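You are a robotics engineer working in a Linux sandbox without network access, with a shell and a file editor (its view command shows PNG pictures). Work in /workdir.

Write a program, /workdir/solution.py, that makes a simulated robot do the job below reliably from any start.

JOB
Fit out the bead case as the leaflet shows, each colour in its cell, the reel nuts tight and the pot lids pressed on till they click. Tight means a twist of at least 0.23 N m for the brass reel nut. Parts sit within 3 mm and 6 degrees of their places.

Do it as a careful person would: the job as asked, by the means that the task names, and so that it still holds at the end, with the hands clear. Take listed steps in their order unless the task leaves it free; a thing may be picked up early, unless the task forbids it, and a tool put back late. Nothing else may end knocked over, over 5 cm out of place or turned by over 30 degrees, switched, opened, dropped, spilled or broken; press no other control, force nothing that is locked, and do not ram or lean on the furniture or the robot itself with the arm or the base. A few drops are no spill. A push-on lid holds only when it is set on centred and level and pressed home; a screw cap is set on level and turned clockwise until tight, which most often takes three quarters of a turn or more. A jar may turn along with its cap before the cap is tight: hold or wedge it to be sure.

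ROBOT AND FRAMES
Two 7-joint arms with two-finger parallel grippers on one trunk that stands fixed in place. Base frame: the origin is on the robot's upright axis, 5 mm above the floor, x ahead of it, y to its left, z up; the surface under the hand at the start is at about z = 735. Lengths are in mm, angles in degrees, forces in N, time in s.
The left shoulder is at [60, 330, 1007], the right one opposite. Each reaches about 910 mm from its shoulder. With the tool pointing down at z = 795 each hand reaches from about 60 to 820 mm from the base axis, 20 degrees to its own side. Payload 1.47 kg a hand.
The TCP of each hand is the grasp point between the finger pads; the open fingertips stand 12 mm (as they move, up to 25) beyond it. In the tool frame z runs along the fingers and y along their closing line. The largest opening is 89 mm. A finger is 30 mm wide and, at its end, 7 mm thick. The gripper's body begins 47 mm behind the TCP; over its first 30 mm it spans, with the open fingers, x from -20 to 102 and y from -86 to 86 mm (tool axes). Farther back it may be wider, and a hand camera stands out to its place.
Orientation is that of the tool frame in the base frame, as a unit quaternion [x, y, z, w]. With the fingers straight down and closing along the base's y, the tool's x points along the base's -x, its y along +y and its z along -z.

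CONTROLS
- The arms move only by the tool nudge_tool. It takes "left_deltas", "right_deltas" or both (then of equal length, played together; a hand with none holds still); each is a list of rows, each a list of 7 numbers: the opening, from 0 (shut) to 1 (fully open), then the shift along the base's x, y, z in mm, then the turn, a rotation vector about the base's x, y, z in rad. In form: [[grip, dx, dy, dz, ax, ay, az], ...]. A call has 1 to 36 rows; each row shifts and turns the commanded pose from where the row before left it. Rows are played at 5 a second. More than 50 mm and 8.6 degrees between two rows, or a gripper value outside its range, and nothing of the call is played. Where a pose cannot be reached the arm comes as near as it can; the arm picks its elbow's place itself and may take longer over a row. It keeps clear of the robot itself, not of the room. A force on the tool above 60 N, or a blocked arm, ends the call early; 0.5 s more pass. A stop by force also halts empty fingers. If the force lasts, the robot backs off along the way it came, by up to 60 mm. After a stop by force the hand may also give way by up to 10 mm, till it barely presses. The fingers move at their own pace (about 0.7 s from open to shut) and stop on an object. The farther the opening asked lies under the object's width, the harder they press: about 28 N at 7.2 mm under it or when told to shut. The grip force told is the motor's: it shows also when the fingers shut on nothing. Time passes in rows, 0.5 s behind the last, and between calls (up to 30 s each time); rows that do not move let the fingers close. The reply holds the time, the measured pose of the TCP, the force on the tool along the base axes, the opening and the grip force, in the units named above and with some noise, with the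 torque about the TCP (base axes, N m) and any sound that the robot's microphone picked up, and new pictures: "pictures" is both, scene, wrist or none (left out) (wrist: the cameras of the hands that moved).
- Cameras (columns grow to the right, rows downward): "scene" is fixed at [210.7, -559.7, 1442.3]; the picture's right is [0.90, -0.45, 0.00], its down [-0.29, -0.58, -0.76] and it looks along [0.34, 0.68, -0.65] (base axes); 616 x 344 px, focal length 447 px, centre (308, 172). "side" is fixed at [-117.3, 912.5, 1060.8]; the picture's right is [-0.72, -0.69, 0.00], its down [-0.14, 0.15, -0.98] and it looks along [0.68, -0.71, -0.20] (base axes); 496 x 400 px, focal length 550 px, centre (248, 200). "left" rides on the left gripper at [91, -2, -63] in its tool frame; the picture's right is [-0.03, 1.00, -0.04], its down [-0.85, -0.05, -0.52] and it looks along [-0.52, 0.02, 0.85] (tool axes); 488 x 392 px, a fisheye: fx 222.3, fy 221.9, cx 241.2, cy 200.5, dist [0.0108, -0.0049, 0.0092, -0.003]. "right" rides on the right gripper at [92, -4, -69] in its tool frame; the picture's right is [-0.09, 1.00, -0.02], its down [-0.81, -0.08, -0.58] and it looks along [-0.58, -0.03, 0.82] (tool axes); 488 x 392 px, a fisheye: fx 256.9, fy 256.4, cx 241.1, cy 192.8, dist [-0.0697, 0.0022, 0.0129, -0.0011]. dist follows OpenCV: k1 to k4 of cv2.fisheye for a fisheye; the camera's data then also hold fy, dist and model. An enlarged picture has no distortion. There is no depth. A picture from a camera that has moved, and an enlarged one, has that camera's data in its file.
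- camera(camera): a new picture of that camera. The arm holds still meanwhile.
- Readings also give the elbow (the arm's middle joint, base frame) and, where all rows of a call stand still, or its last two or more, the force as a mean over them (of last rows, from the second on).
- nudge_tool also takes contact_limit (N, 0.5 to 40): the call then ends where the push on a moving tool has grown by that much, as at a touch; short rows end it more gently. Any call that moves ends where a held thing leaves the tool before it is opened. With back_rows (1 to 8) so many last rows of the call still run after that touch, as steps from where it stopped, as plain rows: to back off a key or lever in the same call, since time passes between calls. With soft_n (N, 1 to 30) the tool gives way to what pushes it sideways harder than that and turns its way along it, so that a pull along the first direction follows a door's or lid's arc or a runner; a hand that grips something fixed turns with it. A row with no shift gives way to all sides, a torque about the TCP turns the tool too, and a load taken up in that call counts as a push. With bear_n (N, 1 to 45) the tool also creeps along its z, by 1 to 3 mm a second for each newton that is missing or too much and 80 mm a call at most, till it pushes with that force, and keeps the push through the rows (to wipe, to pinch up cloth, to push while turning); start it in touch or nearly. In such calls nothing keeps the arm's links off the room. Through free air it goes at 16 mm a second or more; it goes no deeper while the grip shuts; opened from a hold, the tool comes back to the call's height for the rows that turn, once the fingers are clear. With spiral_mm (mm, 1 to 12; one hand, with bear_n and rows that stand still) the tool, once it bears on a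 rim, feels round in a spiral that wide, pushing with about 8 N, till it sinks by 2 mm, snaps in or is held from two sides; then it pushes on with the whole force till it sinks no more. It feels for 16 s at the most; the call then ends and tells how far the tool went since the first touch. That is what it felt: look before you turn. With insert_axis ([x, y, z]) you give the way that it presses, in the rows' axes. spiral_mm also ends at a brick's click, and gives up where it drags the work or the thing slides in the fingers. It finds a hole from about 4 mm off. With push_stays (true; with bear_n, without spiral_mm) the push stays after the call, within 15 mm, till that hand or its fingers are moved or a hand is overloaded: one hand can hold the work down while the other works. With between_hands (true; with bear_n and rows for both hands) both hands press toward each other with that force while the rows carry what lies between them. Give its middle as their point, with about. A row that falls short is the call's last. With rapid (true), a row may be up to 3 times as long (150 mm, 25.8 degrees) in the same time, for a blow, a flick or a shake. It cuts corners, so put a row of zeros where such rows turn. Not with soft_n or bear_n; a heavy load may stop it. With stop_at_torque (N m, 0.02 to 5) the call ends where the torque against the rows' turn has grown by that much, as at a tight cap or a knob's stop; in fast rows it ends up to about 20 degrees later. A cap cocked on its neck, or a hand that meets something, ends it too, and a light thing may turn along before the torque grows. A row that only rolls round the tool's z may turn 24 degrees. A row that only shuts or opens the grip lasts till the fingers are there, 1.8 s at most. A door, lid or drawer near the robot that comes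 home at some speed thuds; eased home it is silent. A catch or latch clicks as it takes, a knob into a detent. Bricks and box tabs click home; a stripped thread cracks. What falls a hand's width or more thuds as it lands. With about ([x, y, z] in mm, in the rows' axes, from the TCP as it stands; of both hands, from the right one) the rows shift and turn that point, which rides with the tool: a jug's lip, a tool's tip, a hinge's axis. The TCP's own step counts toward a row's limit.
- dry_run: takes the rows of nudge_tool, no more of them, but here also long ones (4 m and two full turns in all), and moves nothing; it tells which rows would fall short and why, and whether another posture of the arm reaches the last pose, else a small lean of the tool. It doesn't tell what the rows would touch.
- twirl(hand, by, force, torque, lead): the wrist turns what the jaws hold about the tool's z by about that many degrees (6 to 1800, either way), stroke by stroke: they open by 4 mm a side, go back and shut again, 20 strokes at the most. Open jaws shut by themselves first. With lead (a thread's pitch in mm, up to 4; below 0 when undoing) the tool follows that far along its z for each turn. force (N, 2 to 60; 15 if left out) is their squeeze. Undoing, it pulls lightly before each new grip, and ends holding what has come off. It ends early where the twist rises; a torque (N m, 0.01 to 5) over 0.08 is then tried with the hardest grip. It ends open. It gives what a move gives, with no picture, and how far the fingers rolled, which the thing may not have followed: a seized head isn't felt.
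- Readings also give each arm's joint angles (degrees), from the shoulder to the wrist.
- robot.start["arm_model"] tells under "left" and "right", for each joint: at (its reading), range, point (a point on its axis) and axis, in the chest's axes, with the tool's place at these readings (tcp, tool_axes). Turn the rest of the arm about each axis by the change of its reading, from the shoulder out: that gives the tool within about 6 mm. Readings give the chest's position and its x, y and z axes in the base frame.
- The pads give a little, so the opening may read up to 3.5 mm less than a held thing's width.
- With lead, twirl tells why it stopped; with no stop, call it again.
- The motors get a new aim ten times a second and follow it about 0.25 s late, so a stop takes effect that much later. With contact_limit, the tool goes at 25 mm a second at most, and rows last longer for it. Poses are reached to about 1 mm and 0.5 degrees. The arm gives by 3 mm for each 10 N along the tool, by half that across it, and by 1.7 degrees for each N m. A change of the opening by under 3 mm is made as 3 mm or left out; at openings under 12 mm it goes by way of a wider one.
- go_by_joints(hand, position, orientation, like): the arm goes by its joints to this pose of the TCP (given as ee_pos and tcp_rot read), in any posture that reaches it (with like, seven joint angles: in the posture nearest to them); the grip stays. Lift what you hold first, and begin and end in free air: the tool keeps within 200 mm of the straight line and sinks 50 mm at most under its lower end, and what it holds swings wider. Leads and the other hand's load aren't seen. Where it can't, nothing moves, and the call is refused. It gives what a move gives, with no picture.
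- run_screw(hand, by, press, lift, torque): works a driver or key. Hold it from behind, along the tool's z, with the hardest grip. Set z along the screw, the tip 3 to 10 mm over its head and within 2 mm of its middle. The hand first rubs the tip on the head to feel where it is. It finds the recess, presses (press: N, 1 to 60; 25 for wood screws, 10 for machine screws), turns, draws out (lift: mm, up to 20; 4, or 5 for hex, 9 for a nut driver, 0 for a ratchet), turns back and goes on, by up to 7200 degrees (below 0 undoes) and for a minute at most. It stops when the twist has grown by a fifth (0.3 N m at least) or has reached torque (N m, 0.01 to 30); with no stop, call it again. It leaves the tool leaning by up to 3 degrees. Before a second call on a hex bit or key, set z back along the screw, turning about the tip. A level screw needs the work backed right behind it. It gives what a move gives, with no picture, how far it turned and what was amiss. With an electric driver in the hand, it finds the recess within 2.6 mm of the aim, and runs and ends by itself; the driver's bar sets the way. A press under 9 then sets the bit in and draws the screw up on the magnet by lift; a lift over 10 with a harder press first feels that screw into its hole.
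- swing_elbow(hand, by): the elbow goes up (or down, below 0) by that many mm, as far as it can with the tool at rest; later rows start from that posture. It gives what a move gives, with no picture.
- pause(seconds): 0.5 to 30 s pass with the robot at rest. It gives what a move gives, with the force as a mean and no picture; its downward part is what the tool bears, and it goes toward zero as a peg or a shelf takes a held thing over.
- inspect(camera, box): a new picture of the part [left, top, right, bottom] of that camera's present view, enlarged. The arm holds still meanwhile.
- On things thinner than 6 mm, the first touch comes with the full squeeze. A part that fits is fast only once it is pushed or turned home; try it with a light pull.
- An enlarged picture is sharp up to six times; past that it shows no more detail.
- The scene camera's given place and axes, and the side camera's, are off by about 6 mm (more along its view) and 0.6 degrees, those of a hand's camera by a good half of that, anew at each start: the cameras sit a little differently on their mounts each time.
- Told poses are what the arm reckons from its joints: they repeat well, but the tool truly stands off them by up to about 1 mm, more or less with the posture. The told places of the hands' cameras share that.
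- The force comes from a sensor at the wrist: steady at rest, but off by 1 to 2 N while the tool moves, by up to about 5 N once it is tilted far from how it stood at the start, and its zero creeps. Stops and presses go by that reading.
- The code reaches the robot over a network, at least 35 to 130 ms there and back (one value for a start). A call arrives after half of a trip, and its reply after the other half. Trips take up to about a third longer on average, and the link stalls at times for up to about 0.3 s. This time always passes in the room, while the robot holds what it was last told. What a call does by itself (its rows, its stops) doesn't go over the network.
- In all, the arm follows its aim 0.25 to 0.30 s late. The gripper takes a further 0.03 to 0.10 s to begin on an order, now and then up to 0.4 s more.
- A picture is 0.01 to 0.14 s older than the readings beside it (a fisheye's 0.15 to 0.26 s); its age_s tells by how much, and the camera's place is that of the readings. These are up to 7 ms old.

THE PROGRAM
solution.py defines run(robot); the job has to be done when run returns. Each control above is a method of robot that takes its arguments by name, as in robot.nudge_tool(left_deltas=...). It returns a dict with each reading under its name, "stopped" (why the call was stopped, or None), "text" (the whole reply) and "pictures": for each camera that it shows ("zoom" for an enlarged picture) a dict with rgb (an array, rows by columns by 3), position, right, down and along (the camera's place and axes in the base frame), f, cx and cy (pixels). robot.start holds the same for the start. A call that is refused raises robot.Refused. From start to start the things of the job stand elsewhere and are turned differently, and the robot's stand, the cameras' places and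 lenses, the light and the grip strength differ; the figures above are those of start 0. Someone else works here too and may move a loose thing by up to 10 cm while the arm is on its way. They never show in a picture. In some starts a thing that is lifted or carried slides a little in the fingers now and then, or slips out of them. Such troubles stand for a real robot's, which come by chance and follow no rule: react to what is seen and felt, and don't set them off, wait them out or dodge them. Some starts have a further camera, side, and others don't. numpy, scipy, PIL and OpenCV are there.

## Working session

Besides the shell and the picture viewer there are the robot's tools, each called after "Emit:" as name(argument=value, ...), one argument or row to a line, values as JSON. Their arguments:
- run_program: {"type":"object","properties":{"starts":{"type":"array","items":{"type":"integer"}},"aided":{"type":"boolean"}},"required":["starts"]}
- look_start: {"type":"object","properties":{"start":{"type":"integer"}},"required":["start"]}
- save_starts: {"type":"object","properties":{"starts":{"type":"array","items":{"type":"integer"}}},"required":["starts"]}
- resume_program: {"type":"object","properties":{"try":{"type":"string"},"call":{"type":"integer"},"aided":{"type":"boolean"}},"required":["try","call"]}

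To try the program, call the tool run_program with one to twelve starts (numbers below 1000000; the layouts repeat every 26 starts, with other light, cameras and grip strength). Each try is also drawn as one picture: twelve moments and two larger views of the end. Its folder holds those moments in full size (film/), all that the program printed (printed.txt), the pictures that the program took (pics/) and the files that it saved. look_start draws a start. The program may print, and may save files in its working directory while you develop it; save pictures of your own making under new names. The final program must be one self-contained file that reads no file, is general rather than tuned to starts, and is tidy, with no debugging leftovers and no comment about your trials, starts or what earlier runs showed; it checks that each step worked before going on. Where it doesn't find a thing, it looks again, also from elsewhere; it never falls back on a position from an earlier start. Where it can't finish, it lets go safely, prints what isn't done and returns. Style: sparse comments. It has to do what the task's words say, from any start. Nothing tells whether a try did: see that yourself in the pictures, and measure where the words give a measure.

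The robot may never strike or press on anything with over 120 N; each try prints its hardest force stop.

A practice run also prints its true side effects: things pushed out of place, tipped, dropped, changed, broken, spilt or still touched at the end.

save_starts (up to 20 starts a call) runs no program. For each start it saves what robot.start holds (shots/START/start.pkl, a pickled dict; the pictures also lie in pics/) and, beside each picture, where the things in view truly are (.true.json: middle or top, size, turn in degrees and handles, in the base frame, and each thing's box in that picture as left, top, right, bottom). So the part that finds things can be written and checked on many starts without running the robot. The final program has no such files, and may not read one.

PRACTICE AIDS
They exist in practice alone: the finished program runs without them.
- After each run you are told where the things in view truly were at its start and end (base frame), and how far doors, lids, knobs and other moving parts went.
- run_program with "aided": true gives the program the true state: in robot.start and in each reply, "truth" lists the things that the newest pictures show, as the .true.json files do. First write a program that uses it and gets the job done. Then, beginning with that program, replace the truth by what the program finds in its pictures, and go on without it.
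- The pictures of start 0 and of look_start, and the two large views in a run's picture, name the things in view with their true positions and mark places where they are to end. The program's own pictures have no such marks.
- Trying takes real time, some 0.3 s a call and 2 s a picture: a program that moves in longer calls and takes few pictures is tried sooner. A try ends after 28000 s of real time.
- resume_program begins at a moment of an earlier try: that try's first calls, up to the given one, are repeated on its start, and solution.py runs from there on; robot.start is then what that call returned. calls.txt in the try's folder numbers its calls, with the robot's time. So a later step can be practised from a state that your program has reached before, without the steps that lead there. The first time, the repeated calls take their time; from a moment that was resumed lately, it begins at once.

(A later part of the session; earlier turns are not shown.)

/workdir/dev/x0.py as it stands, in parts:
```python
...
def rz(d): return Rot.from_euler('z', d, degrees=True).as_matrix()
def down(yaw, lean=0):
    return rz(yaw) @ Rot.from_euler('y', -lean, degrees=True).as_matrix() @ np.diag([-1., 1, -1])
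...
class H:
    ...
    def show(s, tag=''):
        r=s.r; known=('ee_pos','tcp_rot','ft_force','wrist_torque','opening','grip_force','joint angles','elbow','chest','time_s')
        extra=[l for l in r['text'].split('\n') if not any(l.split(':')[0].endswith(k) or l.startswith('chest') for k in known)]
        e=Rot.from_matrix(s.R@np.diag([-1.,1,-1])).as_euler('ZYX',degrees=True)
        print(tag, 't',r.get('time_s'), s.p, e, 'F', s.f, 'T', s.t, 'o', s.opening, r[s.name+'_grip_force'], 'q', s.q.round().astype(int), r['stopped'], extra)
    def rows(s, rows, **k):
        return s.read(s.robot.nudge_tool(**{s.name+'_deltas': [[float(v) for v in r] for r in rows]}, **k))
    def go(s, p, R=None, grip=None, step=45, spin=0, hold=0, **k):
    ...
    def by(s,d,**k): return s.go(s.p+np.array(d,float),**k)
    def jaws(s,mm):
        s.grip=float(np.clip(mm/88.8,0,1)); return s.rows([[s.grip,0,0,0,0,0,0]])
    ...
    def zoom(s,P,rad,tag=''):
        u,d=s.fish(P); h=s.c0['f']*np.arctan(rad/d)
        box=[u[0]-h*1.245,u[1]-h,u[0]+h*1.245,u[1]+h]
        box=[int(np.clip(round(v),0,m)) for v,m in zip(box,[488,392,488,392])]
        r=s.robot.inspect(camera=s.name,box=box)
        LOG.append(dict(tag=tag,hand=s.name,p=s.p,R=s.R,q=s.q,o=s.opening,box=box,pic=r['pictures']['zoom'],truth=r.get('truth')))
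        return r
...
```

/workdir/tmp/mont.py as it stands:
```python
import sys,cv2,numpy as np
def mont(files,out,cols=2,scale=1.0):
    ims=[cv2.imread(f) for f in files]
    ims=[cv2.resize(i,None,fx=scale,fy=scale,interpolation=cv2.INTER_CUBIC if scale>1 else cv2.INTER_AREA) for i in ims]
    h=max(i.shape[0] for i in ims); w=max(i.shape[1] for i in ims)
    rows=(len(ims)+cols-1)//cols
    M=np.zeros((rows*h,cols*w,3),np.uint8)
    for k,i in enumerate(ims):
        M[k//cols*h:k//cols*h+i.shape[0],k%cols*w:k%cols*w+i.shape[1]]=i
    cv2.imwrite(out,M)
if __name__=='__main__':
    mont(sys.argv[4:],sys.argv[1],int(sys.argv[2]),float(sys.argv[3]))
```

```bash
cd /workdir; cut -c1-700 runs/004_start0/printed.txt | grep -v "^\[{" | head -30; ls runs/004_start0; cd runs/004_start0/pics; python3 ../../../tmp/mont.py ../../../tmp/a.png 4 1 $(ls *.png | grep -v ^000 | head -20)
```

```text
0 1.4 t 2.6 [512.7 103.8 901.7] [-0.23  0.    0.11] F [0.  0.2 0. ] T [-0.03 -0.01  0.01] o 88.8 0.0 q [  39   34    6   81   -4   65 -134] None ["right joints allow a turn about the tool's z of: [330.0, -50.0]"]
{'position': array([419.5, 100.3, 970.5]), 'right': array([0.09, 1.  , 0.03]), 'down': array([ 0.81, -0.09,  0.58]), 'along': array([ 0.58, -0.03, -0.82]), 'f': 213.6, 'cx': 224.7, 'cy': 328.4, 'age_s': 0.17} [79, 10, 419, 283] 0.83 times; it has an f, cx and cy of its own
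0 4.1 t 4.8 [513.3 104.3 838.1] [ 0.34  0.12 -0.23] F [0.  0.1 0. ] T [-0.01 -0.01  0.01] o 88.8 0.0 q [  39   38    6   84   -5   58 -134] None ["right joints allow a turn about the tool's z of: [340.0, -60.0]"]
{'position': array([420.3, 100.5, 907.4]), 'right': array([0.08, 1.  , 0.02]), 'down': array([ 0.81, -0.08,  0.58]), 'along': array([ 0.58, -0.03, -0.82]), 'f': 113.8, 'cx': 243.8, 'cy': 243.8, 'age_s': 0.171} [41, 16, 467, 358] 0.44 times; it has an f, cx and cy of its own
-90 6.9 t 8.1 [512.6 104.5 900.6] [-90.08   0.     0.16] F [ 0.1  0.  -0.1] T [ 0.01 -0.01  0.  ] o 88.8 0.0 q [ 51  34 -10  81   6  66 -49] None ["right joints allow a turn about the tool's z of: [240.0, -140.0]"]
{'position': array([509.2, 197.8, 969.6]), 'right': array([ 1.  , -0.09,  0.03]), 'down': array([-0.09, -0.81,  0.58]), 'along': array([-0.03, -0.58, -0.82]), 'f': 212.5, 'cx': 223.5, 'cy': 327.8, 'age_s': 0.186} [79, 10, 420, 284] 0.83 times; it has an f, cx and cy of its own
-180 9.5 t 11.3 [512.6 104.6 899.7] [180.     0.    -0.23] F [0.  0.3 0.5] T [-0.04 -0.01  0.01] o 88.8 0.0 q [ 63  37 -27  80  18  67  34] None ["right joints allow a turn about the tool's z of: [150.0, -230.0]"]
{'position': array([605.9, 107.6, 969.1]), 'right': array([-0.09, -1.  ,  0.02]), 'down': array([-0.81,  0.08,  0.58]), 'along': array([-0.58,  0.03, -0.82]), 'f': 209.2, 'cx': 221.0, 'cy': 328.7, 'age_s': 0.192} [79, 9, 422, 284] 0.81 times; it has an f, cx and cy of its own
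-180 11.5 t 12.8 [513.1 104.  839.1] [180.    -0.23   0.  ] F [ 0.3  0.2 -0.3] T [-0.03  0.03  0.01] o 88.8 0.1 q [ 62  41 -25  84  19  60  33] None ["right joints allow a turn about the tool's z of: [160.0, -230.0]"]
{'position': array([606.7, 107.9, 907.9]), 'right': array([-0.09, -1.  ,  0.03]), 'down': array([-0.81,  0.08,  0.58]), 'along': array([-0.58,  0.03, -0.81]), 'f': 113.8, 'cx': 243.8, 'cy': 243.8, 'age_s': 0.174} [42, 16, 466, 357] 0.44 times; it has an f, cx and cy of its own
-270 14.2 t 16.2 [513.3 103.8 901.1] [90.    0.    0.16] F [0.4 0.1 0. ] T [0.   0.05 0.  ] o 88.8 0.1 q [ 73  42 -43  79  29  70 118] None ["right joints allow a turn about the tool's z of: [70.0, -320.0]"]
{'position': array([517. ,  10.7, 969.7]), 'right': array([-1.  ,  0.09,  0.02]), 'down': array([0.09, 0.81, 0.58]), 'along': array([ 0.03,  0.58, -0.82]), 'f': 213.6, 'cx': 224.7, 'cy': 328.4, 'age_s': 0.18} [79, 10, 419, 283] 0.83 times; it has an f, cx and cy of its own
 t 23.9 [513.5 104.3 900.9] [ 0.23  0.23 -0.34] F [0.2 0.2 0.1] T [-0.03  0.02  0.  ] o 88.8 0.1 q [  40   35    5   80   -3   66 -134] None ["right joints allow a turn about the tool's z of: [330.0, -50.0]"]
right hand would fall short: row 1 (row 1: joint 7 at its end (1 is at the shoulder); short by 0.0 mm and 14.0 degrees; another posture of the arm reaches the last pose)
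{'stopped': None, 'text': 'right hand would fall short: row 3, 4, 5, 6, 7, 8 (row 3: the arm is stretched; short by 43.0 mm and 0.0 degrees; no clear posture reaches the last pose from here)', 'right hand would fall short': 'row 3, 4, 5, 6, 7, 8 (row 3: the arm is stretched; short by 43.0 mm and 0.0 degrees; no clear posture reaches the last pose from here)', 'truth': [{'name': 'oak bead case', 'centre': [513.0, 104.0, 762.0], 'size': [240.0, 127.0, 54.0], 'yaw': 93.0, 'tilt': 0, 'foot_top_z': [735.0, 789.0]}, {'name': 'long divider', 'centre': [662.0, 92.0, 755.0], 'size': [229.0, 4.0, 29.0], 'yaw': -56.0, 'tilt': 0, 'foot_top_z': [740.0, 770.0]}, {'name': 'short divider', 'centre': [644.0,
 t 25.7 [399.2 -60.5 849.8] [-0.35 -0.34  0.46] F [0.3 0.1 0.1] T [-0.01  0.03  0.01] o 88.8 0.2 q [  33    3    6  135    0   42 -141] None ["right joints allow a turn about the tool's z of: [310.0, -30.0]"]
 t 28.5 [331.7 129.4 829.7] [-0.    0.23 -0.11] F [ 0.   0.1 -0.2] T [-0.01 -0.02  0.  ] o 88.8 0.1 q [  50   22   10  112   -5   46 -117] None ["right joints allow a turn about the tool's z of: [330.0, -90.0]"]
 t 30.4 [330.7 129.8 829.7] [-0.    0.11 -0.11] F [ 0.3  0.4 -0.3] T [-0.05  0.03  0.01] o 60.1 0.0 q [  50   22   10  112   -5   46 -117] None ['left_mean force: [0.12, -0.11, 0.11]', 'right_mean force: [0.13, 0.25, -0.2]', "right joints allow a turn about the tool's z of: [330.0, -90.0]"]
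 t 31.6 [330.7 129.7 829.6] [-0.    0.23 -0.11] F [ 0.2  0.1 -0.1] T [-0.01  0.01  0.  ] o 39.9 0.0 q [  50   22   10  112   -5   46 -117] None ['left_mean force: [0.11, -0.09, 0.12]', 'right_mean force: [0.17, 0.19, -0.15]', "right joints allow a turn about the tool's z of: [330.0, -90.0]"]
 t 32.8 [330.7 129.7 829.6] [-0.    0.23 -0.11] F [ 0.2  0.2 -0.1] T [-0.03  0.03  0.  ] o 19.9 0.1 q [  50   22   10  112   -5   46 -117] None ['left_mean force: [0.12, -0.06, 0.15]', 'right_mean force: [0.17, 0.18, -0.15]', "right joints allow a turn about the tool's z of: [330.0, -90.0]"]
 t 33.9 [330.7 129.7 829.6] [-0.    0.23 -0.11] F [ 0.1  0.3 -0.2] T [-0.04  0.01  0.  ] o 0.0 22.9 q [  50   22   10  112   -5   46 -117] None ['left_mean force: [0.1, -0.08, 0.17]', 'right_mean force: [0.16, 0.19, -0.15]', "right joints allow a turn about the tool's z of: [330.0, -90.0]"]
28.22097945213318
calls.txt
film
film.png
log.pkl
pics
printed.txt
solution.py
```

View /workdir/tmp/a.png

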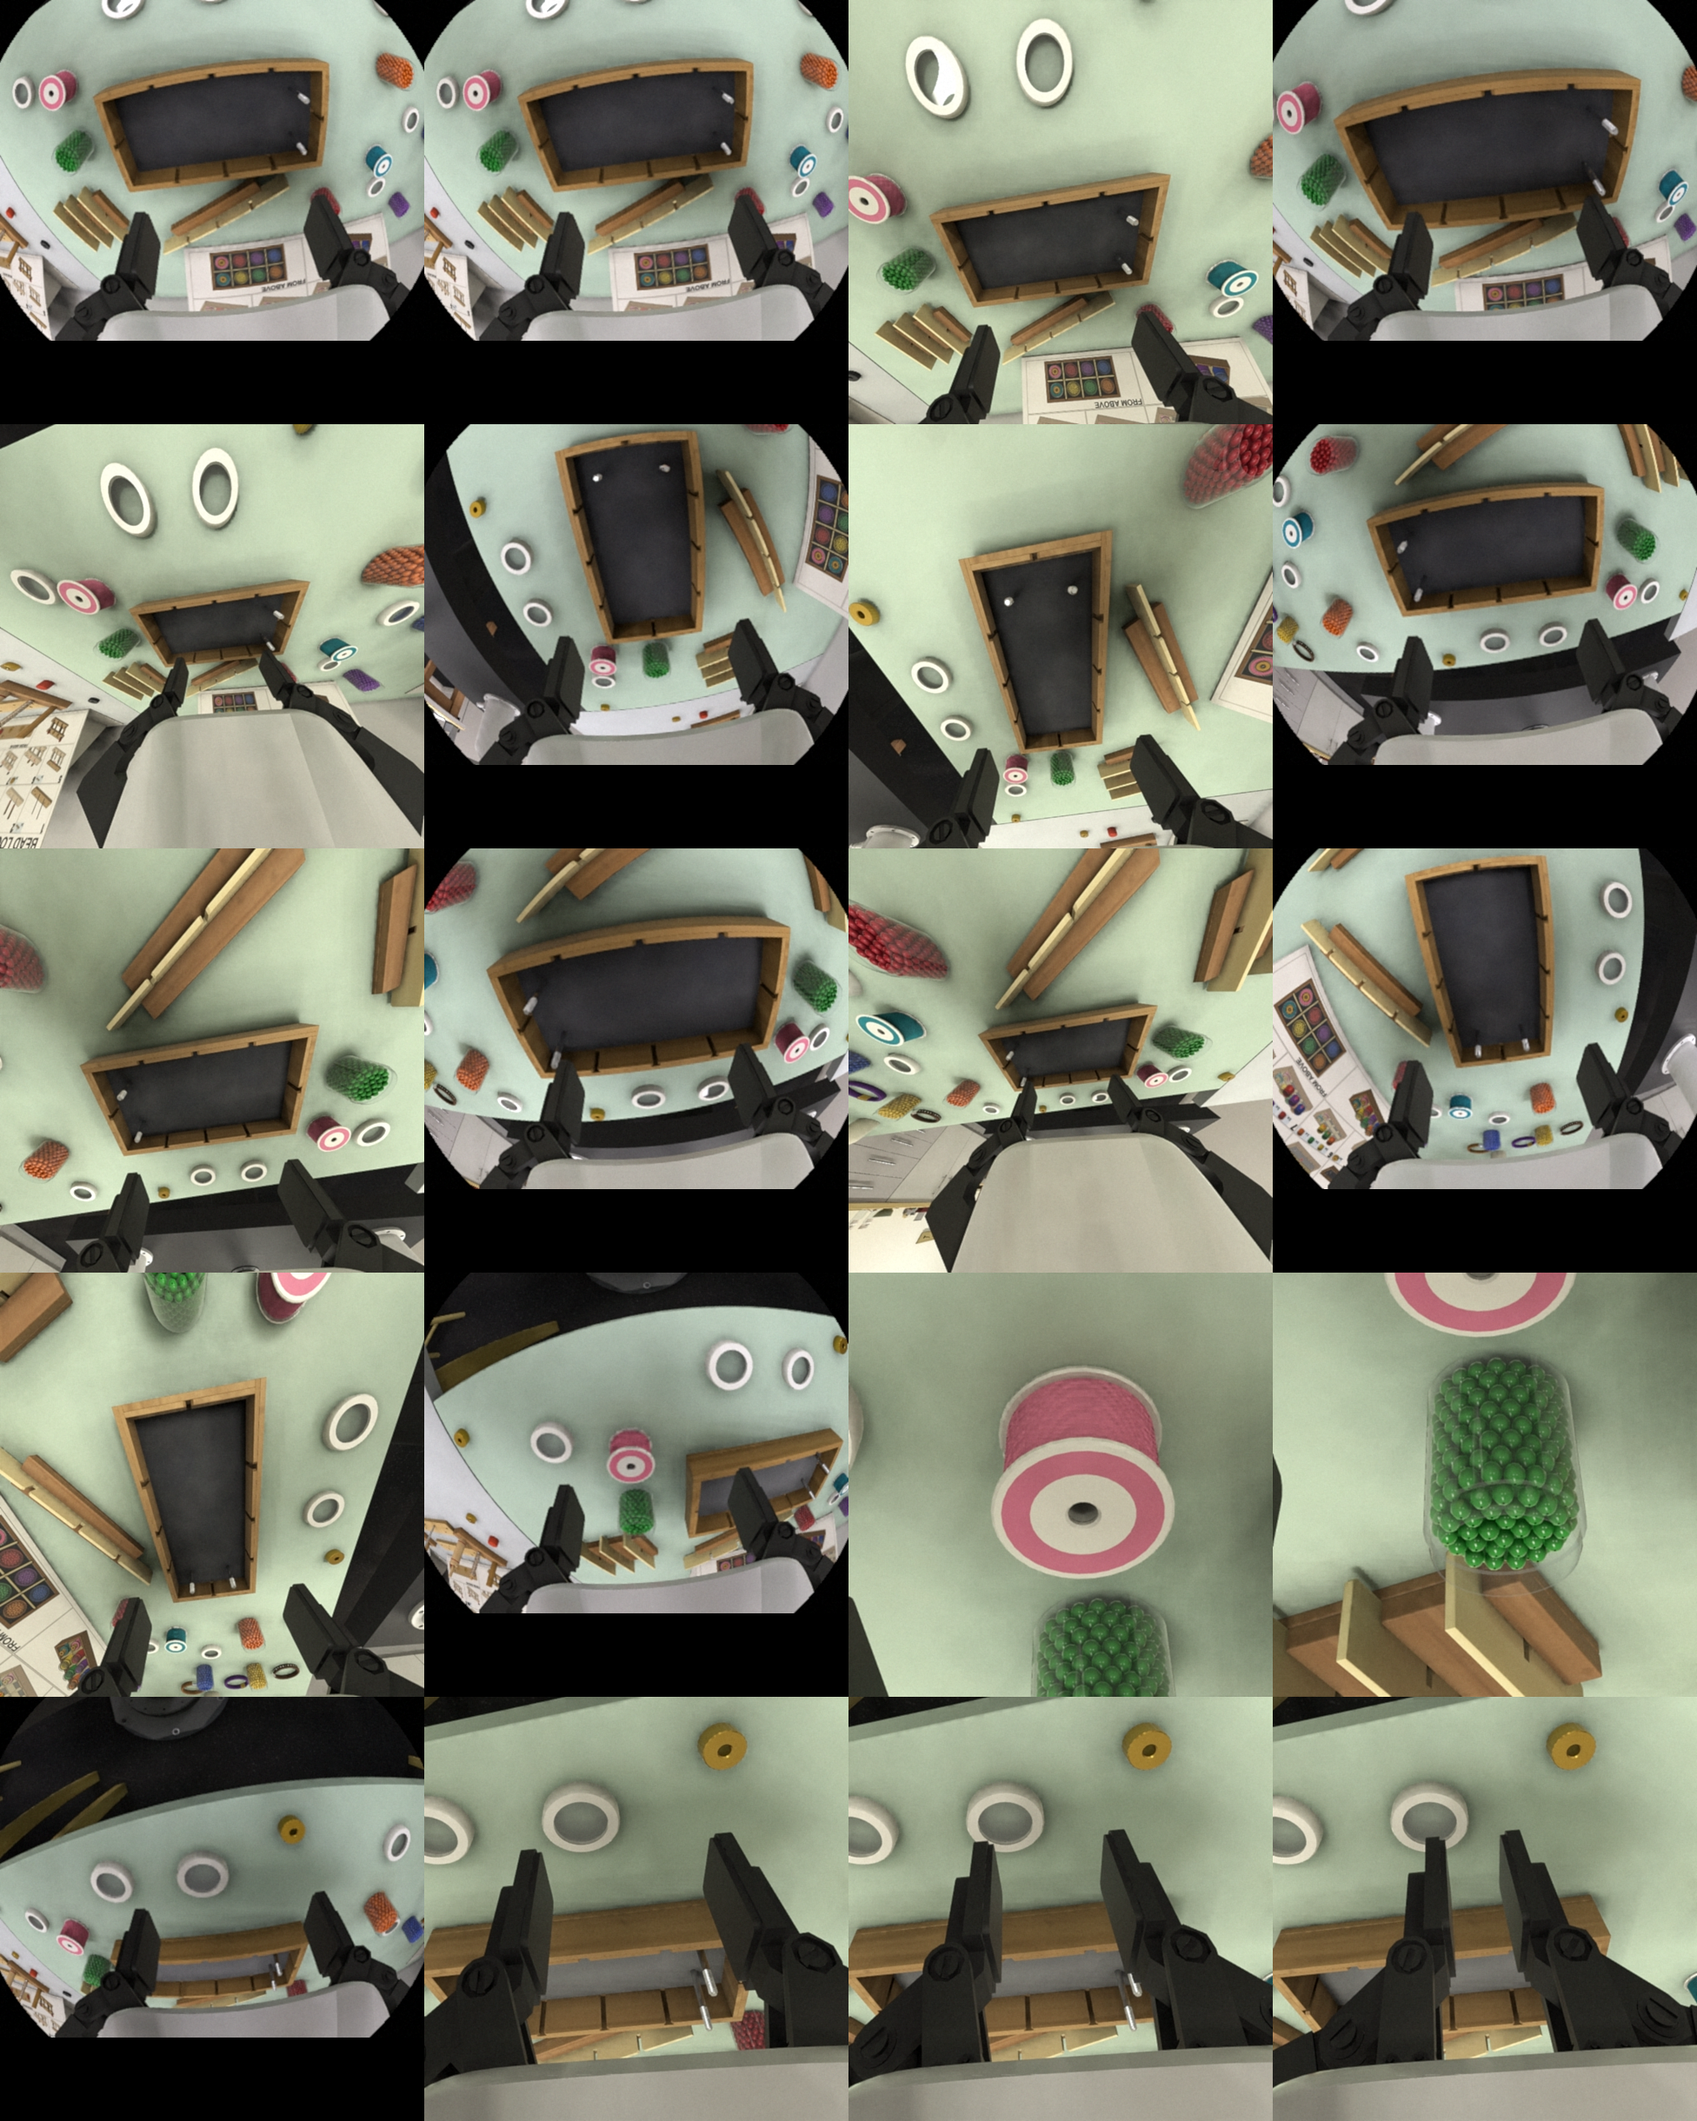

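```bash
cd /workdir; cat > dev/e2.py <<'E'
def main(robot):
    R=H(robot,'right'); L=H(robot,'left')
    P=np.array([438,-78,768.5])
    t=time.time()
    y0=0
    for yaw in [0,-90,-180,-270]:
        for off,dz,lean in [((0,0),60,0),((-70,0),60,0),((-30,60),140,0),((0,0),200,0),((-20,-30),100,20)]:
            Rm=down(yaw,lean)
            R.go(P+rz(yaw)@np.r_[off,dz],Rm,spin=yaw-y0,hold=3); y0=yaw; print(P+rz(yaw)@np.r_[off,dz]-R.p)
            R.zoom(P,28,'reel')
            R.zoom([520,-80,765],42,'pot')
            R.zoom([395,-185,742],40,'lid')
    C=np.array([513,104,771.]); Rc=rz(93)
    for yaw in [-270,-180,-90,0]:
        R.go(C+rz(yaw)@[-10,0,110],down(yaw),spin=yaw-y0,hold=3); y0=yaw
        for a in (-85,0,85):
            for b in (-35,35):
                R.zoom(C+Rc@[a,b,0],48,'case')
    # touches
    R.go([400,30,800],down(0),hold=2)
    for o in (88.8,70,50,44,30,20,4):
        R.jaws(o); R.go([400,30,765],hold=1); r=R.by([0,0,-24],step=1.5,contact_limit=2,hold=0); R.show(f'touch {o}')
        R.rows([[R.grip,0,0,0,0,0,0]]*3); R.show('  rest')
        R.go([400,30,775],hold=2); R.show('  up')
    print(time.time()-t)
E
cat dev/x0.py dev/e2.py > solution.py
```

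```text
(no output)
```

Emit:
run_program(
  starts=[0,26],
  aided=true,
)

```text
start 0: the program ran to its end; ended at 114 s after 145 calls; force stops 0; side effects: none; picture: runs/005_start0/film.png
truly, at the start (base frame, mm): oak bead case middle [513.0, 104.0, 762.0], turned 93.0 degrees; long divider middle [662.0, 92.0, 755.0], turned -56.0 degrees; short divider middle [644.0, -83.0, 755.0], turned -160.0 degrees; short divider middle [658.0, -121.0, 755.0], turned -160.0 degrees; short divider middle [672.0, -160.0, 755.0], turned -160.0 degrees; orange bead pot middle [438.0, 343.0, 762.0], turned -26.0 degrees; green bead pot middle [520.0, -80.0, 762.0], turned 6.0 degrees; yellow bead pot middle [409.0, 526.0, 762.0], turned 175.0 degrees; blue bead pot middle [537.0, 514.0, 762.0], turned -178.0 degrees; purple bead pot middle [706.0, 487.0, 762.0], turned -169.0 degrees; red bead pot middle [655.0, 261.0, 762.0], turned -27.0 degrees; pink cord reel middle [438.0, -78.0, 752.0], turned 13.0 degrees; teal cord reel middle [585.0, 356.0, 752.0], turned -131.0 degrees; white pot lid middle [652.0, 389.0, 741.0], turned 96.0 degrees; white pot lid middle [338.0, 338.0, 741.0], turned -37.0 degrees; white pot lid middle [516.0, 432.0, 741.0], turned 85.0 degrees
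truly, at the end (base frame, mm): oak bead case middle [513.0, 104.0, 762.0], turned 93.0 degrees; long divider middle [662.0, 92.0, 755.0], turned -56.0 degrees; short divider middle [644.0, -83.0, 755.0], turned -160.0 degrees; short divider middle [658.0, -121.0, 755.0], turned -160.0 degrees; short divider middle [672.0, -160.0, 755.0], turned -160.0 degrees; orange bead pot middle [438.0, 343.0, 762.0], turned -26.0 degrees; green bead pot middle [480.0, -160.0, 762.0], turned 9.0 degrees; yellow bead pot middle [409.0, 526.0, 762.0], turned 175.0 degrees; blue bead pot middle [537.0, 514.0, 762.0], turned -178.0 degrees; purple bead pot middle [706.0, 487.0, 762.0], turned -169.0 degrees; red bead pot middle [655.0, 261.0, 762.0], turned -27.0 degrees; pink cord reel middle [438.0, -78.0, 752.0], turned 13.0 degrees; teal cord reel middle [585.0, 356.0, 752.0], turned -131.0 degrees; white pot lid middle [652.0, 389.0, 741.0], turned 96.0 degrees; white pot lid middle [338.0, 338.0, 741.0], turned -37.0 degrees; white pot lid middle [516.0, 432.0, 741.0], turned 85.0 degrees
 0.  ] F [0.2 0.2 0.1] T [-0.02  0.02 -0.01] o 30.0 0.0 q [   8   29   40  122  -29   39 -113] None ['left_mean force: [-0.04, 0.12, 0.18]', 'right_mean force: [0.09, 0.13, 0.2]', "right joints allow a turn about the tool's z of: [350.0, -80.0]"]
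touch 20 t 104.8 [400.   31.  760.5] [0.11 0.   0.  ] F [0.5 0.  0.2] T [-0.01  0.03  0.  ] o 19.9 0.1 q [   9   31   38  121  -31   38 -112] stopped in row 5 (right hand): the force on the tool changed by as much as was asked; the commanded pose now lies on the row's line, as far along as the tool got ["right joints allow a turn about the tool's z of: [350.0, -80.0]", "stopped in row 5 (right hand): the force on the tool changed by as much as was asked; the commanded pose now lies on the row's line, as far along as the tool got"]
  rest t 106.1 [399.9  31.1 760.5] [0.11 0.   0.  ] F [ 0.2 -0.1  0. ] T [0.03 0.02 0.  ] o 19.9 0.0 q [   9   31   38  121  -31   38 -112] None ['left_mean force: [0.02, 0.0, 0.16]', 'right_mean force: [0.26, 0.03, 0.03]', "right joints allow a turn about the tool's z of: [350.0, -80.0]"]
  up t 107.3 [400.3  28.8 774.9] [0.11 0.   0.  ] F [ 0.2  0.2 -0.2] T [-0.02  0.01  0.  ] o 19.9 0.0 q [   8   29   40  122  -29   39 -113] None ['left_mean force: [0.02, 0.0, 0.17]', 'right_mean force: [0.1, 0.06, 0.08]', "right joints allow a turn about the tool's z of: [350.0, -80.0]"]
touch 4 t 111.1 [400.3  30.5 760.3] [0.11 0.   0.  ] F [0.4 0.  0.1] T [0.   0.04 0.01] o 4.0 0.0 q [   9   31   38  121  -31   38 -112] stopped in row 5 (right hand): the force on the tool changed by as much as was asked; the commanded pose now lies on the row's line, as far along as the tool got ["right joints allow a turn about the tool's z of: [350.0, -80.0]", "stopped in row 5 (right hand): the force on the tool changed by as much as was asked; the commanded pose now lies on the row's line, as far along as the tool got"]
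  rest t 112.3 [400.2  30.4 760.3] [0.11 0.   0.  ] F [0.4 0.2 0.2] T [-0.02  0.05  0.01] o 4.0 0.0 q [   9   31   38  121  -31   38 -112] None ['left_mean force: [0.1, -0.06, 0.2]', 'right_mean force: [0.31, 0.16, 0.13]', "right joints allow a turn about the tool's z of: [350.0, -80.0]"]
  up t 113.6 [399.5  29.8 775.1] [0.11 0.   0.  ] F [ 0.2  0.1 -0.1] T [-0.02  0.01  0.01] o 4.0 0.0 q [   8   29   40  122  -29   39 -113] None ['left_mean force: [0.08, -0.06, 0.18]', 'right_mean force: [0.17, 0.05, -0.05]', "right joints allow a turn about the tool's z of: [350.0, -80.0]"]
88.38589477539062

start 26: the program ran to its end; ended at 105 s after 145 calls; force stops 0; side effects: none; picture: runs/005_start26/film.png
truly, at the start (base frame, mm): oak bead case middle [513.0, 104.0, 762.0], turned 93.0 degrees; long divider middle [662.0, 92.0, 755.0], turned -56.0 degrees; short divider middle [644.0, -83.0, 755.0], turned -160.0 degrees; short divider middle [658.0, -121.0, 755.0], turned -160.0 degrees; short divider middle [672.0, -160.0, 755.0], turned -160.0 degrees; orange bead pot middle [438.0, 343.0, 762.0], turned -26.0 degrees; green bead pot middle [520.0, -80.0, 762.0], turned 6.0 degrees; yellow bead pot middle [409.0, 526.0, 762.0], turned 175.0 degrees; blue bead pot middle [537.0, 514.0, 762.0], turned -178.0 degrees; purple bead pot middle [706.0, 487.0, 762.0], turned -169.0 degrees; red bead pot middle [655.0, 261.0, 762.0], turned -27.0 degrees; pink cord reel middle [438.0, -78.0, 752.0], turned 13.0 degrees; teal cord reel middle [585.0, 356.0, 752.0], turned -131.0 degrees; white pot lid middle [652.0, 389.0, 741.0], turned 96.0 degrees; white pot lid middle [338.0, 338.0, 741.0], turned -37.0 degrees; white pot lid middle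 [516.0, 432.0, 741.0], turned 85.0 degrees
truly, at the end (base frame, mm): oak bead case middle [513.0, 104.0, 762.0], turned 93.0 degrees; long divider middle [662.0, 92.0, 755.0], turned -56.0 degrees; short divider middle [644.0, -83.0, 755.0], turned -160.0 degrees; short divider middle [658.0, -121.0, 755.0], turned -160.0 degrees; short divider middle [672.0, -160.0, 755.0], turned -160.0 degrees; orange bead pot middle [438.0, 343.0, 762.0], turned -26.0 degrees; green bead pot middle [520.0, -80.0, 762.0], turned 6.0 degrees; yellow bead pot middle [409.0, 526.0, 762.0], turned 175.0 degrees; blue bead pot middle [537.0, 514.0, 762.0], turned -178.0 degrees; purple bead pot middle [706.0, 487.0, 762.0], turned -169.0 degrees; red bead pot middle [655.0, 261.0, 762.0], turned -27.0 degrees; pink cord reel middle [438.0, -78.0, 752.0], turned 13.0 degrees; teal cord reel middle [585.0, 356.0, 752.0], turned -131.0 degrees; white pot lid middle [652.0, 389.0, 741.0], turned 96.0 degrees; white pot lid middle [338.0, 338.0, 741.0], turned -37.0 degrees; white pot lid middle [516.0, 432.0, 741.0], turned 85.0 degrees
0.01  0.  ] o 30.1 0.0 q [  13   27   34  122  -25   38 -116] None ['left_mean force: [0.06, 0.11, -0.07]', 'right_mean force: [-0.15, -0.19, 0.27]', "right joints allow a turn about the tool's z of: [350.0, -80.0]"]
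touch 20 t 96.4 [399.8  29.7 760.9] [ 0.11  0.11 -0.11] F [ 0.  -0.4  0.4] T [0.03 0.   0.  ] o 20.1 0.1 q [  14   29   33  122  -26   36 -115] stopped in row 5 (right hand): the force on the tool changed by as much as was asked; the commanded pose now lies on the row's line, as far along as the tool got ["right joints allow a turn about the tool's z of: [350.0, -80.0]", "stopped in row 5 (right hand): the force on the tool changed by as much as was asked; the commanded pose now lies on the row's line, as far along as the tool got"]
  rest t 97.6 [399.8  29.8 760.9] [ 0.11  0.11 -0.11] F [ 0.  -0.4  0.5] T [ 0.04 -0.01  0.  ] o 20.1 0.0 q [  14   29   33  122  -26   36 -115] None ['left_mean force: [0.05, 0.05, -0.07]', 'right_mean force: [0.02, -0.36, 0.42]', "right joints allow a turn about the tool's z of: [350.0, -80.0]"]
  up t 98.8 [400.   29.9 775.5] [ 0.11  0.11 -0.11] F [-0.2 -0.2 -0.1] T [ 0.03 -0.03  0.  ] o 20.1 0.1 q [  13   27   35  122  -25   38 -116] None ['left_mean force: [0.0, 0.02, -0.03]', 'right_mean force: [-0.23, -0.27, 0.12]', "right joints allow a turn about the tool's z of: [350.0, -80.0]"]
touch 4 t 102.3 [400.   29.8 760.4] [ 0.11  0.11 -0.11] F [-0.2 -0.2  0.5] T [ 0.   -0.03  0.  ] o 4.0 0.1 q [  14   29   33  122  -26   36 -115] stopped in row 5 (right hand): the force on the tool changed by as much as was asked; the commanded pose now lies on the row's line, as far along as the tool got ["right joints allow a turn about the tool's z of: [350.0, -80.0]", "stopped in row 5 (right hand): the force on the tool changed by as much as was asked; the commanded pose now lies on the row's line, as far along as the tool got"]
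  rest t 103.5 [400.   29.9 760.4] [ 0.11  0.11 -0.11] F [-0.1  0.   0.4] T [-0.01 -0.02  0.  ] o 4.0 0.1 q [  14   29   33  122  -26   36 -115] None ['left_mean force: [-0.03, -0.02, -0.01]', 'right_mean force: [-0.02, -0.16, 0.47]', "right joints allow a turn about the tool's z of: [350.0, -80.0]"]
  up t 104.7 [400.3  30.3 774.3] [ 0.11  0.11 -0.11] F [ 0.   0.  -0.1] T [0. 0. 0.] o 4.0 0.0 q [  13   27   34  122  -25   38 -116] None ['left_mean force: [-0.04, -0.04, 0.0]', 'right_mean force: [0.0, -0.16, 0.13]', "right joints allow a turn about the tool's z of: [350.0, -80.0]"]
85.53709673881531
```

```bash
cd /workdir; ls -la --time-style=full-iso runs/ runs/*/solution.py runs/*/film.png solution.py; cut -c1-330 runs/005_start0/printed.txt | sed 's/"right joints allow[^"]*"//; s/.left_mean force[^]]*]//; s/ q \[[^]]*\]//' | tail -28
```

```text
-rw-r--r-- 1 agent agent  912940 1970-01-01 00:00:00.000000000 +0000 runs/002_start0/film.png
-rw-r--r-- 1 agent agent     679 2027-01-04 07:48:34.167167184 +0000 runs/002_start0/solution.py
-rw-r--r-- 1 agent agent 1254650 1970-01-01 00:00:00.000000000 +0000 runs/004_start0/film.png
-rw-r--r-- 1 agent agent    5424 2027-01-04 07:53:19.117984417 +0000 runs/004_start0/solution.py
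-rw-r--r-- 1 agent agent 1382956 1970-01-01 00:00:00.000000000 +0000 runs/005_start0/film.png
-rw-r--r-- 1 agent agent    5583 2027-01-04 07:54:40.699360889 +0000 runs/005_start0/solution.py
-rw-r--r-- 1 agent agent 1375477 1970-01-01 00:00:00.000000000 +0000 runs/005_start26/film.png
-rw-r--r-- 1 agent agent    5583 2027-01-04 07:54:40.115845821 +0000 runs/005_start26/solution.py
-rw-r--r-- 1 agent agent    5583 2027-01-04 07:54:20.931910930 +0000 solution.py

runs/:
total 24
drwxr-xr-x 6 agent agent 4096 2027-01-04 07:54:40.690323711 +0000 .
drwxr-xr-x 8 agent agent 4096 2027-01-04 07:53:04.339299906 +0000 ..
drwxr-xr-x 4 agent agent 4096 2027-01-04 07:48:41.510308562 +0000 002_start0
drwxr-xr-x 4 agent agent 4096 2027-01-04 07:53:52.342321672 +0000 004_start0
drwxr-xr-x 4 agent agent 4096 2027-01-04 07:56:15.118327694 +0000 005_start0
drwxr-xr-x 4 agent agent 4096 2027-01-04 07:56:12.158327569 +0000 005_start26
[-0.1  0.1  0.6]
[-0.2 -0.5 -0.7]
[0.3 0.1 0.7]
[-0.1  0.4 -0.5]
[-0.2 -0.6 -0.1]
[ 0.4 -0.1  0.5]
touch 88.8 t 72.7 [399.5  30.8 747.7] [0.11 0.   0.  ] F [0.3 0.2 0.4] T [-0.03  0.02  0.01] o 88.8 0.3 stopped in row 14 (right hand): the force on the tool changed by as much as was asked; the commanded pose now lies on the row's line, as far along as the tool got ["right joints allow a t
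  rest t 73.9 [399.4  30.8 747.7] [0.11 0.   0.  ] F [ 0.4  0.4 -0.1] T [-0.04  0.05  0.02] o 88.8 0.0 None [', 'right_mean force: [0.25, 0.32, 0.01]', ]
  up t 75.2 [400.1  30.1 775. ] [0.11 0.   0.  ] F [0.3 0.  0. ] T [0.   0.04 0.  ] o 88.8 0.1 None [', 'right_mean force: [0.16, -0.07, 0.37]', ]
touch 70 t 79.7 [400.9  29.2 754.2] [0.11 0.   0.  ] F [ 0.1 -0.2  0.4] T [ 0.03 -0.03  0.  ] o 69.9 0.1 stopped in row 9 (right hand): the force on the tool changed by as much as was asked; the commanded pose now lies on the row's line, as far along as the tool got ["right joints allow a t
  rest t 81.0 [400.7  29.3 754.2] [0.11 0.   0.  ] F [ 0.3 -0.2  0.3] T [0.04 0.   0.  ] o 69.9 0.0 None [', 'right_mean force: [0.32, -0.13, 0.34]', ]
  up t 82.2 [399.2  30.2 774.6] [0.11 0.   0.  ] F [ 0.3 -0.1 -0.2] T [0.02 0.03 0.  ] o 69.9 0.0 None [', 'right_mean force: [-0.02, 0.0, 0.22]', ]
touch 50 t 86.3 [400.4  30.5 758.3] [0.11 0.   0.  ] F [ 0.1 -0.1  0.4] T [-0.01  0.   -0.01] o 50.0 0.1 stopped in row 7 (right hand): the force on the tool changed by as much as was asked; the commanded pose now lies on the row's line, as far along as the tool got ["right joints allow a t
  rest t 87.5 [400.4  30.5 758.3] [0.11 0.   0.  ] F [0.1 0.1 0.2] T [-0.01 -0.01 -0.01] o 50.0 0.0 None [', 'right_mean force: [0.21, 0.09, 0.16]', ]
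  up t 88.8 [399.6  29.7 775. ] [0.11 0.   0.  ] F [0.2 0.1 0. ] T [-0.01  0.03  0.  ] o 50.0 0.0 None [', 'right_mean force: [0.27, -0.12, 0.16]', ]
touch 44 t 92.5 [399.6  30.6 759.1] [0.11 0.   0.  ] F [0.3 0.2 0.2] T [-0.04  0.02  0.01] o 44.1 0.0 stopped in row 6 (right hand): the force on the tool changed by as much as was asked; the commanded pose now lies on the row's line, as far along as the tool got ["right joints allow a turn
  rest t 93.7 [400.5  30.5 759. ] [0.11 0.   0.  ] F [ 0.2  0.2 -0.1] T [-0.04  0.02  0.01] o 44.1 0.1 None [', 'right_mean force: [0.21, 0.26, 0.0]', ]
  up t 95.0 [399.4  30.  775.2] [0.11 0.   0.  ] F [ 0.2  0.1 -0.2] T [-0.01  0.01  0.01] o 44.1 0.1 None [', 'right_mean force: [-0.01, -0.13, 0.11]', ]
touch 30 t 98.7 [399.6  29.8 760.3] [0.11 0.   0.  ] F [0.3 0.2 0.2] T [-0.03  0.02  0.  ] o 30.0 0.0 stopped in row 5 (right hand): the force on the tool changed by as much as was asked; the commanded pose now lies on the row's line, as far along as the tool got ["right joints allow a turn
  rest t 99.9 [400.6  29.5 760.5] [0.11 0.   0.  ] F [0.1 0.1 0.2] T [-0.03  0.01  0.  ] o 30.0 0.0 None [', 'right_mean force: [0.23, 0.05, 0.1]', ]
  up t 101.2 [399.3  29.5 774.6] [0.11 0.   0.  ] F [0.2 0.2 0.1] T [-0.02  0.02 -0.01] o 30.0 0.0 None [', 'right_mean force: [0.09, 0.13, 0.2]', ]
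touch 20 t 104.8 [400.   31.  760.5] [0.11 0.   0.  ] F [0.5 0.  0.2] T [-0.01  0.03  0.  ] o 19.9 0.1 stopped in row 5 (right hand): the force on the tool changed by as much as was asked; the commanded pose now lies on the row's line, as far along as the tool got ["right joints allow a tur
  rest t 106.1 [399.9  31.1 760.5] [0.11 0.   0.  ] F [ 0.2 -0.1  0. ] T [0.03 0.02 0.  ] o 19.9 0.0 None [', 'right_mean force: [0.26, 0.03, 0.03]', ]
  up t 107.3 [400.3  28.8 774.9] [0.11 0.   0.  ] F [ 0.2  0.2 -0.2] T [-0.02  0.01  0.  ] o 19.9 0.0 None [', 'right_mean force: [0.1, 0.06, 0.08]', ]
touch 4 t 111.1 [400.3  30.5 760.3] [0.11 0.   0.  ] F [0.4 0.  0.1] T [0.   0.04 0.01] o 4.0 0.0 stopped in row 5 (right hand): the force on the tool changed by as much as was asked; the commanded pose now lies on the row's line, as far along as the tool got ["right joints allow a turn abo
  rest t 112.3 [400.2  30.4 760.3] [0.11 0.   0.  ] F [0.4 0.2 0.2] T [-0.02  0.05  0.01] o 4.0 0.0 None [', 'right_mean force: [0.31, 0.16, 0.13]', ]
  up t 113.6 [399.5  29.8 775.1] [0.11 0.   0.  ] F [ 0.2  0.1 -0.1] T [-0.02  0.01  0.01] o 4.0 0.0 None [', 'right_mean force: [0.17, 0.05, -0.05]', ]
88.38589477539062
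```

```bash
cd /workdir; cat > dev/v0.py <<'E'
import numpy as np, cv2, pickle
from scipy.spatial.transform import Rotation as Rot
from scipy.optimize import least_squares
from scipy import ndimage
np.set_printoptions(precision=2, suppress=True, linewidth=200)
def rz(d): return Rot.from_euler('z', d, degrees=True).as_matrix()
class View:
    def __init__(s,pic,fix=np.zeros(6)):
        s.pic=pic; s.rgb=pic['rgb'].astype(np.float32)
        u,_,vt=np.linalg.svd(np.array([pic['right'],pic['down'],pic['along']])); s.A0=u@vt; s.p0=np.array(pic['position'],float)
        s.f=np.array([pic['f'],pic.get('fy',pic['f'])]); s.c=np.array([pic['cx'],pic['cy']])-0.5; s.dist=pic.get('dist'); s.set(fix)
    def set(s,fix):
        s.pos=s.p0+s.A0.T@fix[:3]; s.A=Rot.from_rotvec(np.radians(fix[3:6])).as_matrix().T@s.A0; s.k=1+(fix[6]/100 if len(fix)>6 else 0); return s
    def project(s,P):
        v=(np.asarray(P,float)-s.pos)@s.A.T
        if s.dist is None: return s.c+s.k*s.f*v[...,:2]/np.maximum(v[...,2:],1e-3)
        r=np.hypot(v[...,0],v[...,1])+1e-9; t=np.arctan2(r,v[...,2]); k=s.dist; t2=t*t
        return s.c+s.k*s.f*v[...,:2]*(t*(1+t2*(k[0]+t2*(k[1]+t2*(k[2]+t2*k[3]))))/r)[...,None]
    def ray(s,uv):
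        x=(np.asarray(uv,float)-s.c)/s.f/s.k
        return np.concatenate([x,np.ones_like(x[...,:1])],-1)@s.A
    def plane(s,uv,z):
        d=s.ray(uv); return s.pos+d*((z-s.pos[2])/d[...,2])[...,None]
    def sample(s,uv,img=None):
        uv=uv.astype(np.float32)
        return cv2.remap(s.rgb if img is None else img,uv[...,0],uv[...,1],cv2.INTER_LINEAR,borderMode=cv2.BORDER_CONSTANT)
    def ortho(s,c,R,w,h,res):
        a,b=np.meshgrid(np.arange(-w,w+1e-6,res),np.arange(h,-h-1e-6,-res))
        return s.sample(s.project(np.array(c)+a[...,None]*R[:,0]+b[...,None]*R[:,1]))
def ring(c,r,n=72):
    a=np.linspace(0,2*np.pi,n,endpoint=False); return np.array(c)+r*np.c_[np.cos(a),np.sin(a),0*a]
def tile(ims,cols,out=None):
    h=max(i.shape[0] for i in ims); w=max(i.shape[1] for i in ims); rows=(len(ims)+cols-1)//cols
    M=np.zeros((rows*h,cols*w,3),np.uint8)
    for k,i in enumerate(ims): M[k//cols*h:k//cols*h+i.shape[0],k%cols*w:k%cols*w+i.shape[1]]=np.clip(i if i.ndim==3 else i[...,None],0,255)
    if out: cv2.imwrite(out,M[...,::-1])
    return M
E
cat > dev/a1.py <<'E'
import sys; sys.path.insert(0,'dev')
from v0 import *
for run in ['005_start0','005_start26']:
    L=[l for l in pickle.load(open(f'runs/{run}/log.pkl','rb')) if l['tag']=='reel']
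    V=[];E=[]
    for l in L:
        v=View(l['pic']); im=cv2.GaussianBlur(v.rgb,(0,0),1.2)
        g=(im[...,0]-im[...,1])/(im[...,0]+10); th=(np.percentile(g,97)+0.02)/2
        cs,hier=cv2.findContours((g>th).astype(np.uint8),cv2.RETR_CCOMP,cv2.CHAIN_APPROX_NONE)
        best=None
        for c,h in zip(cs,hier[0]):
            if h[3]>=0 and len(c)>100:
                p=v.plane(c[:,0].astype(float),768.5); r=np.linalg.norm(p-p.mean(0),axis=1)
                if 11<r.mean()<16 and r.std()<1.5: best=c[:,0].astype(float)
        if best is not None: V.append(v);E.append(best[::6])
    def res(x,nf):
        fx=np.r_[x[4:4+nf],np.zeros(7-nf)]
        return np.concatenate([np.linalg.norm(v.set(fx).plane(e,x[2])[:,:2]-x[:2],axis=1)-x[3] for v,e in zip(V,E)])
    for nf in (0,7,6):
        s=least_squares(res,np.r_[438,-78,768.5,13,np.zeros(nf)],args=(nf,))
        print(run,len(V),nf,s.x,s.fun.std())
    res(s.x,6)
    print('tool frame shift',L[0]['R'].T@V[0].A0.T@s.x[4:7])
    for v,e in zip(V,E):
        p=v.plane(e,s.x[2])[:,:2]; q=least_squares(lambda y:np.linalg.norm(p-y[:2],axis=1)-y[2],[*s.x[:2],13]); print(q.x-s.x[[0,1,3]],round(q.fun.std(),3),int(v.f[0]),end=' | ')
    print()
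    np.save(f'tmp/fix_{run}.npy',s.x[4:])
E
python3 dev/a1.py
```

```text
005_start0 20 0 [437.94 -77.49 773.3   12.81] 2.415431228177086
005_start0 20 7 [437.93 -77.48 768.43  12.77  -3.19  -1.06  -1.08   0.58  -0.09   0.19   0.17] 0.14500275107893462
005_start0 20 6 [437.93 -77.48 768.51  12.77  -3.15  -1.04  -0.76   0.57  -0.1    0.19] 0.1451448206628271
tool frame shift [ 1.55 -3.03  0.05]
[0.17 0.09 0.01] 0.045 1088 | [ 0.17 -0.17  0.05] 0.054 1328 | [-0.26 -0.12 -0.03] 0.044 1609 | [ 0.03  0.04 -0.04] 0.041 1820 | [-0.14 -0.25  0.02] 0.05 1202 | [-0.12  0.11 -0.03] 0.044 1089 | [0.23 0.06 0.02] 0.063 1344 | [ 0.1   0.12 -0.01] 0.046 1612 | [ 0.07  0.01 -0.01] 0.045 1820 | [-0.15 -0.24  0.01] 0.052 1200 | [-0.01 -0.19 -0.01] 0.044 1089 | [0.13 0.1  0.03] 0.062 1344 | [-0.06 -0.03 -0.02] 0.043 1615 | [ 0.16  0.12 -0.04] 0.043 1820 | [-0.13  0.02  0.07] 0.058 1198 | [-0.12 -0.02 -0.01] 0.046 1089 | [0.03 0.08 0.03] 0.058 1344 | [-0.07  0.27  0.  ] 0.048 1636 | [-0.03  0.08 -0.03] 0.045 1820 | [-0.04 -0.19  0.  ] 0.057 1187 | 
005_start26 20 0 [437.78 -77.17 769.19  12.77] 1.4764207718844782
005_start26 20 7 [437.78 -77.16 768.87  12.8    1.17   0.14  -1.5    0.26   0.22  -0.09  -0.3 ] 0.16540369629538032
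005_start26 20 6 [437.78 -77.16 768.75  12.8    1.14   0.06  -2.02   0.25   0.22  -0.11] 0.16603404172483496
tool frame shift [ 0.79  1.11 -1.87]
[ 0.13  0.18 -0.01] 0.048 1014 | [0.53 0.08 0.05] 0.062 1218 | [-0.17 -0.12 -0.  ] 0.039 1549 | [-0.11  0.02 -0.03] 0.048 1820 | [-0.03 -0.28  0.03] 0.069 1218 | [-0.    0.1  -0.04] 0.048 1024 | [ 0.11  0.03 -0.01] 0.062 1200 | [-0.03  0.08 -0.01] 0.049 1530 | [-0.18 -0.02 -0.04] 0.045 1820 | [-0.2   0.05 -0.02] 0.056 1220 | [-0.02 -0.13  0.01] 0.054 1013 | [ 0.34 -0.16  0.  ] 0.064 1203 | [ 0.07  0.03 -0.01] 0.055 1530 | [-0.19 -0.08 -0.03] 0.046 1820 | [-0.07  0.09  0.05] 0.054 1218 | [-0.12  0.07  0.03] 0.046 1017 | [ 0.16 -0.05  0.03] 0.066 1218 | [-0.11  0.03 -0.01] 0.049 1554 | [-0.24 -0.02 -0.04] 0.042 1820 | [0.2  0.06 0.04] 0.056 1218 | 
```

```bash
cd /workdir; cat > dev/a2.py <<'E'
import sys; sys.path.insert(0,'dev')
from v0 import *
run='005_start26'; fix=np.load(f'tmp/fix_{run}.npy')
L=[l for l in pickle.load(open(f'runs/{run}/log.pkl','rb')) if l['tag']=='case']
V=[View(l['pic'],fix) for l in L]
def mosaic(vs,c,R,w,h,res):
    M=None
    for v in vs:
        o=v.ortho(c,R,w,h,res); m=cv2.erode((o.sum(-1)>0).astype(np.uint8),np.ones((5,5)))>0
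        if M is None: M=np.zeros_like(o);N=np.zeros(o.shape[:2])
        M+=o*m[...,None];N+=m
    return M/np.maximum(N,1)[...,None]
R=rz(93)
for z in np.arange(768,774,0.5):
    Ms=[mosaic(V[6*k:6*k+6],[513,104,z],R,130,73,0.25) for k in range(4)]
    G=[cv2.GaussianBlur(np.log(m[...,0]+10),(0,0),1)-cv2.GaussianBlur(np.log(m[...,0]+10),(0,0),4) for m in Ms]
    G=[np.clip(g,-.2,.2) for g in G]
    print(z,sum((G[i]*G[j]).sum() for i in range(4) for j in range(i)).round(),end='; ')
z=float(sys.argv[1])
Ms=[mosaic(V[6*k:6*k+6],[513,104,z],R,130,70,0.2) for k in (1,3)]
for M in Ms:
    for x in range(-130,131,10): cv2.line(M,(int((x+130)*5),0),(int((x+130)*5),14 if x%50==0 else 7),(0,0,255)); cv2.line(M,(int((x+130)*5),345),(int((x+130)*5),355),(0,255,255))
    for y in range(-70,71,10): cv2.line(M,(0,int((y+70)*5)),(14 if y%50==0 else 7,int((y+70)*5)),(0,0,255))
tile(Ms,1,'tmp/a.png')
E
python3 dev/a2.py 771
```

```text
768.0 5.0; 768.5 -140.0; 769.0 -130.0; 769.5 107.0; 770.0 542.0; 770.5 1143.0; 771.0 1891.0; 771.5 2497.0; 772.0 2411.0; 772.5 1818.0; 773.0 1168.0; 773.5 570.0; 
```

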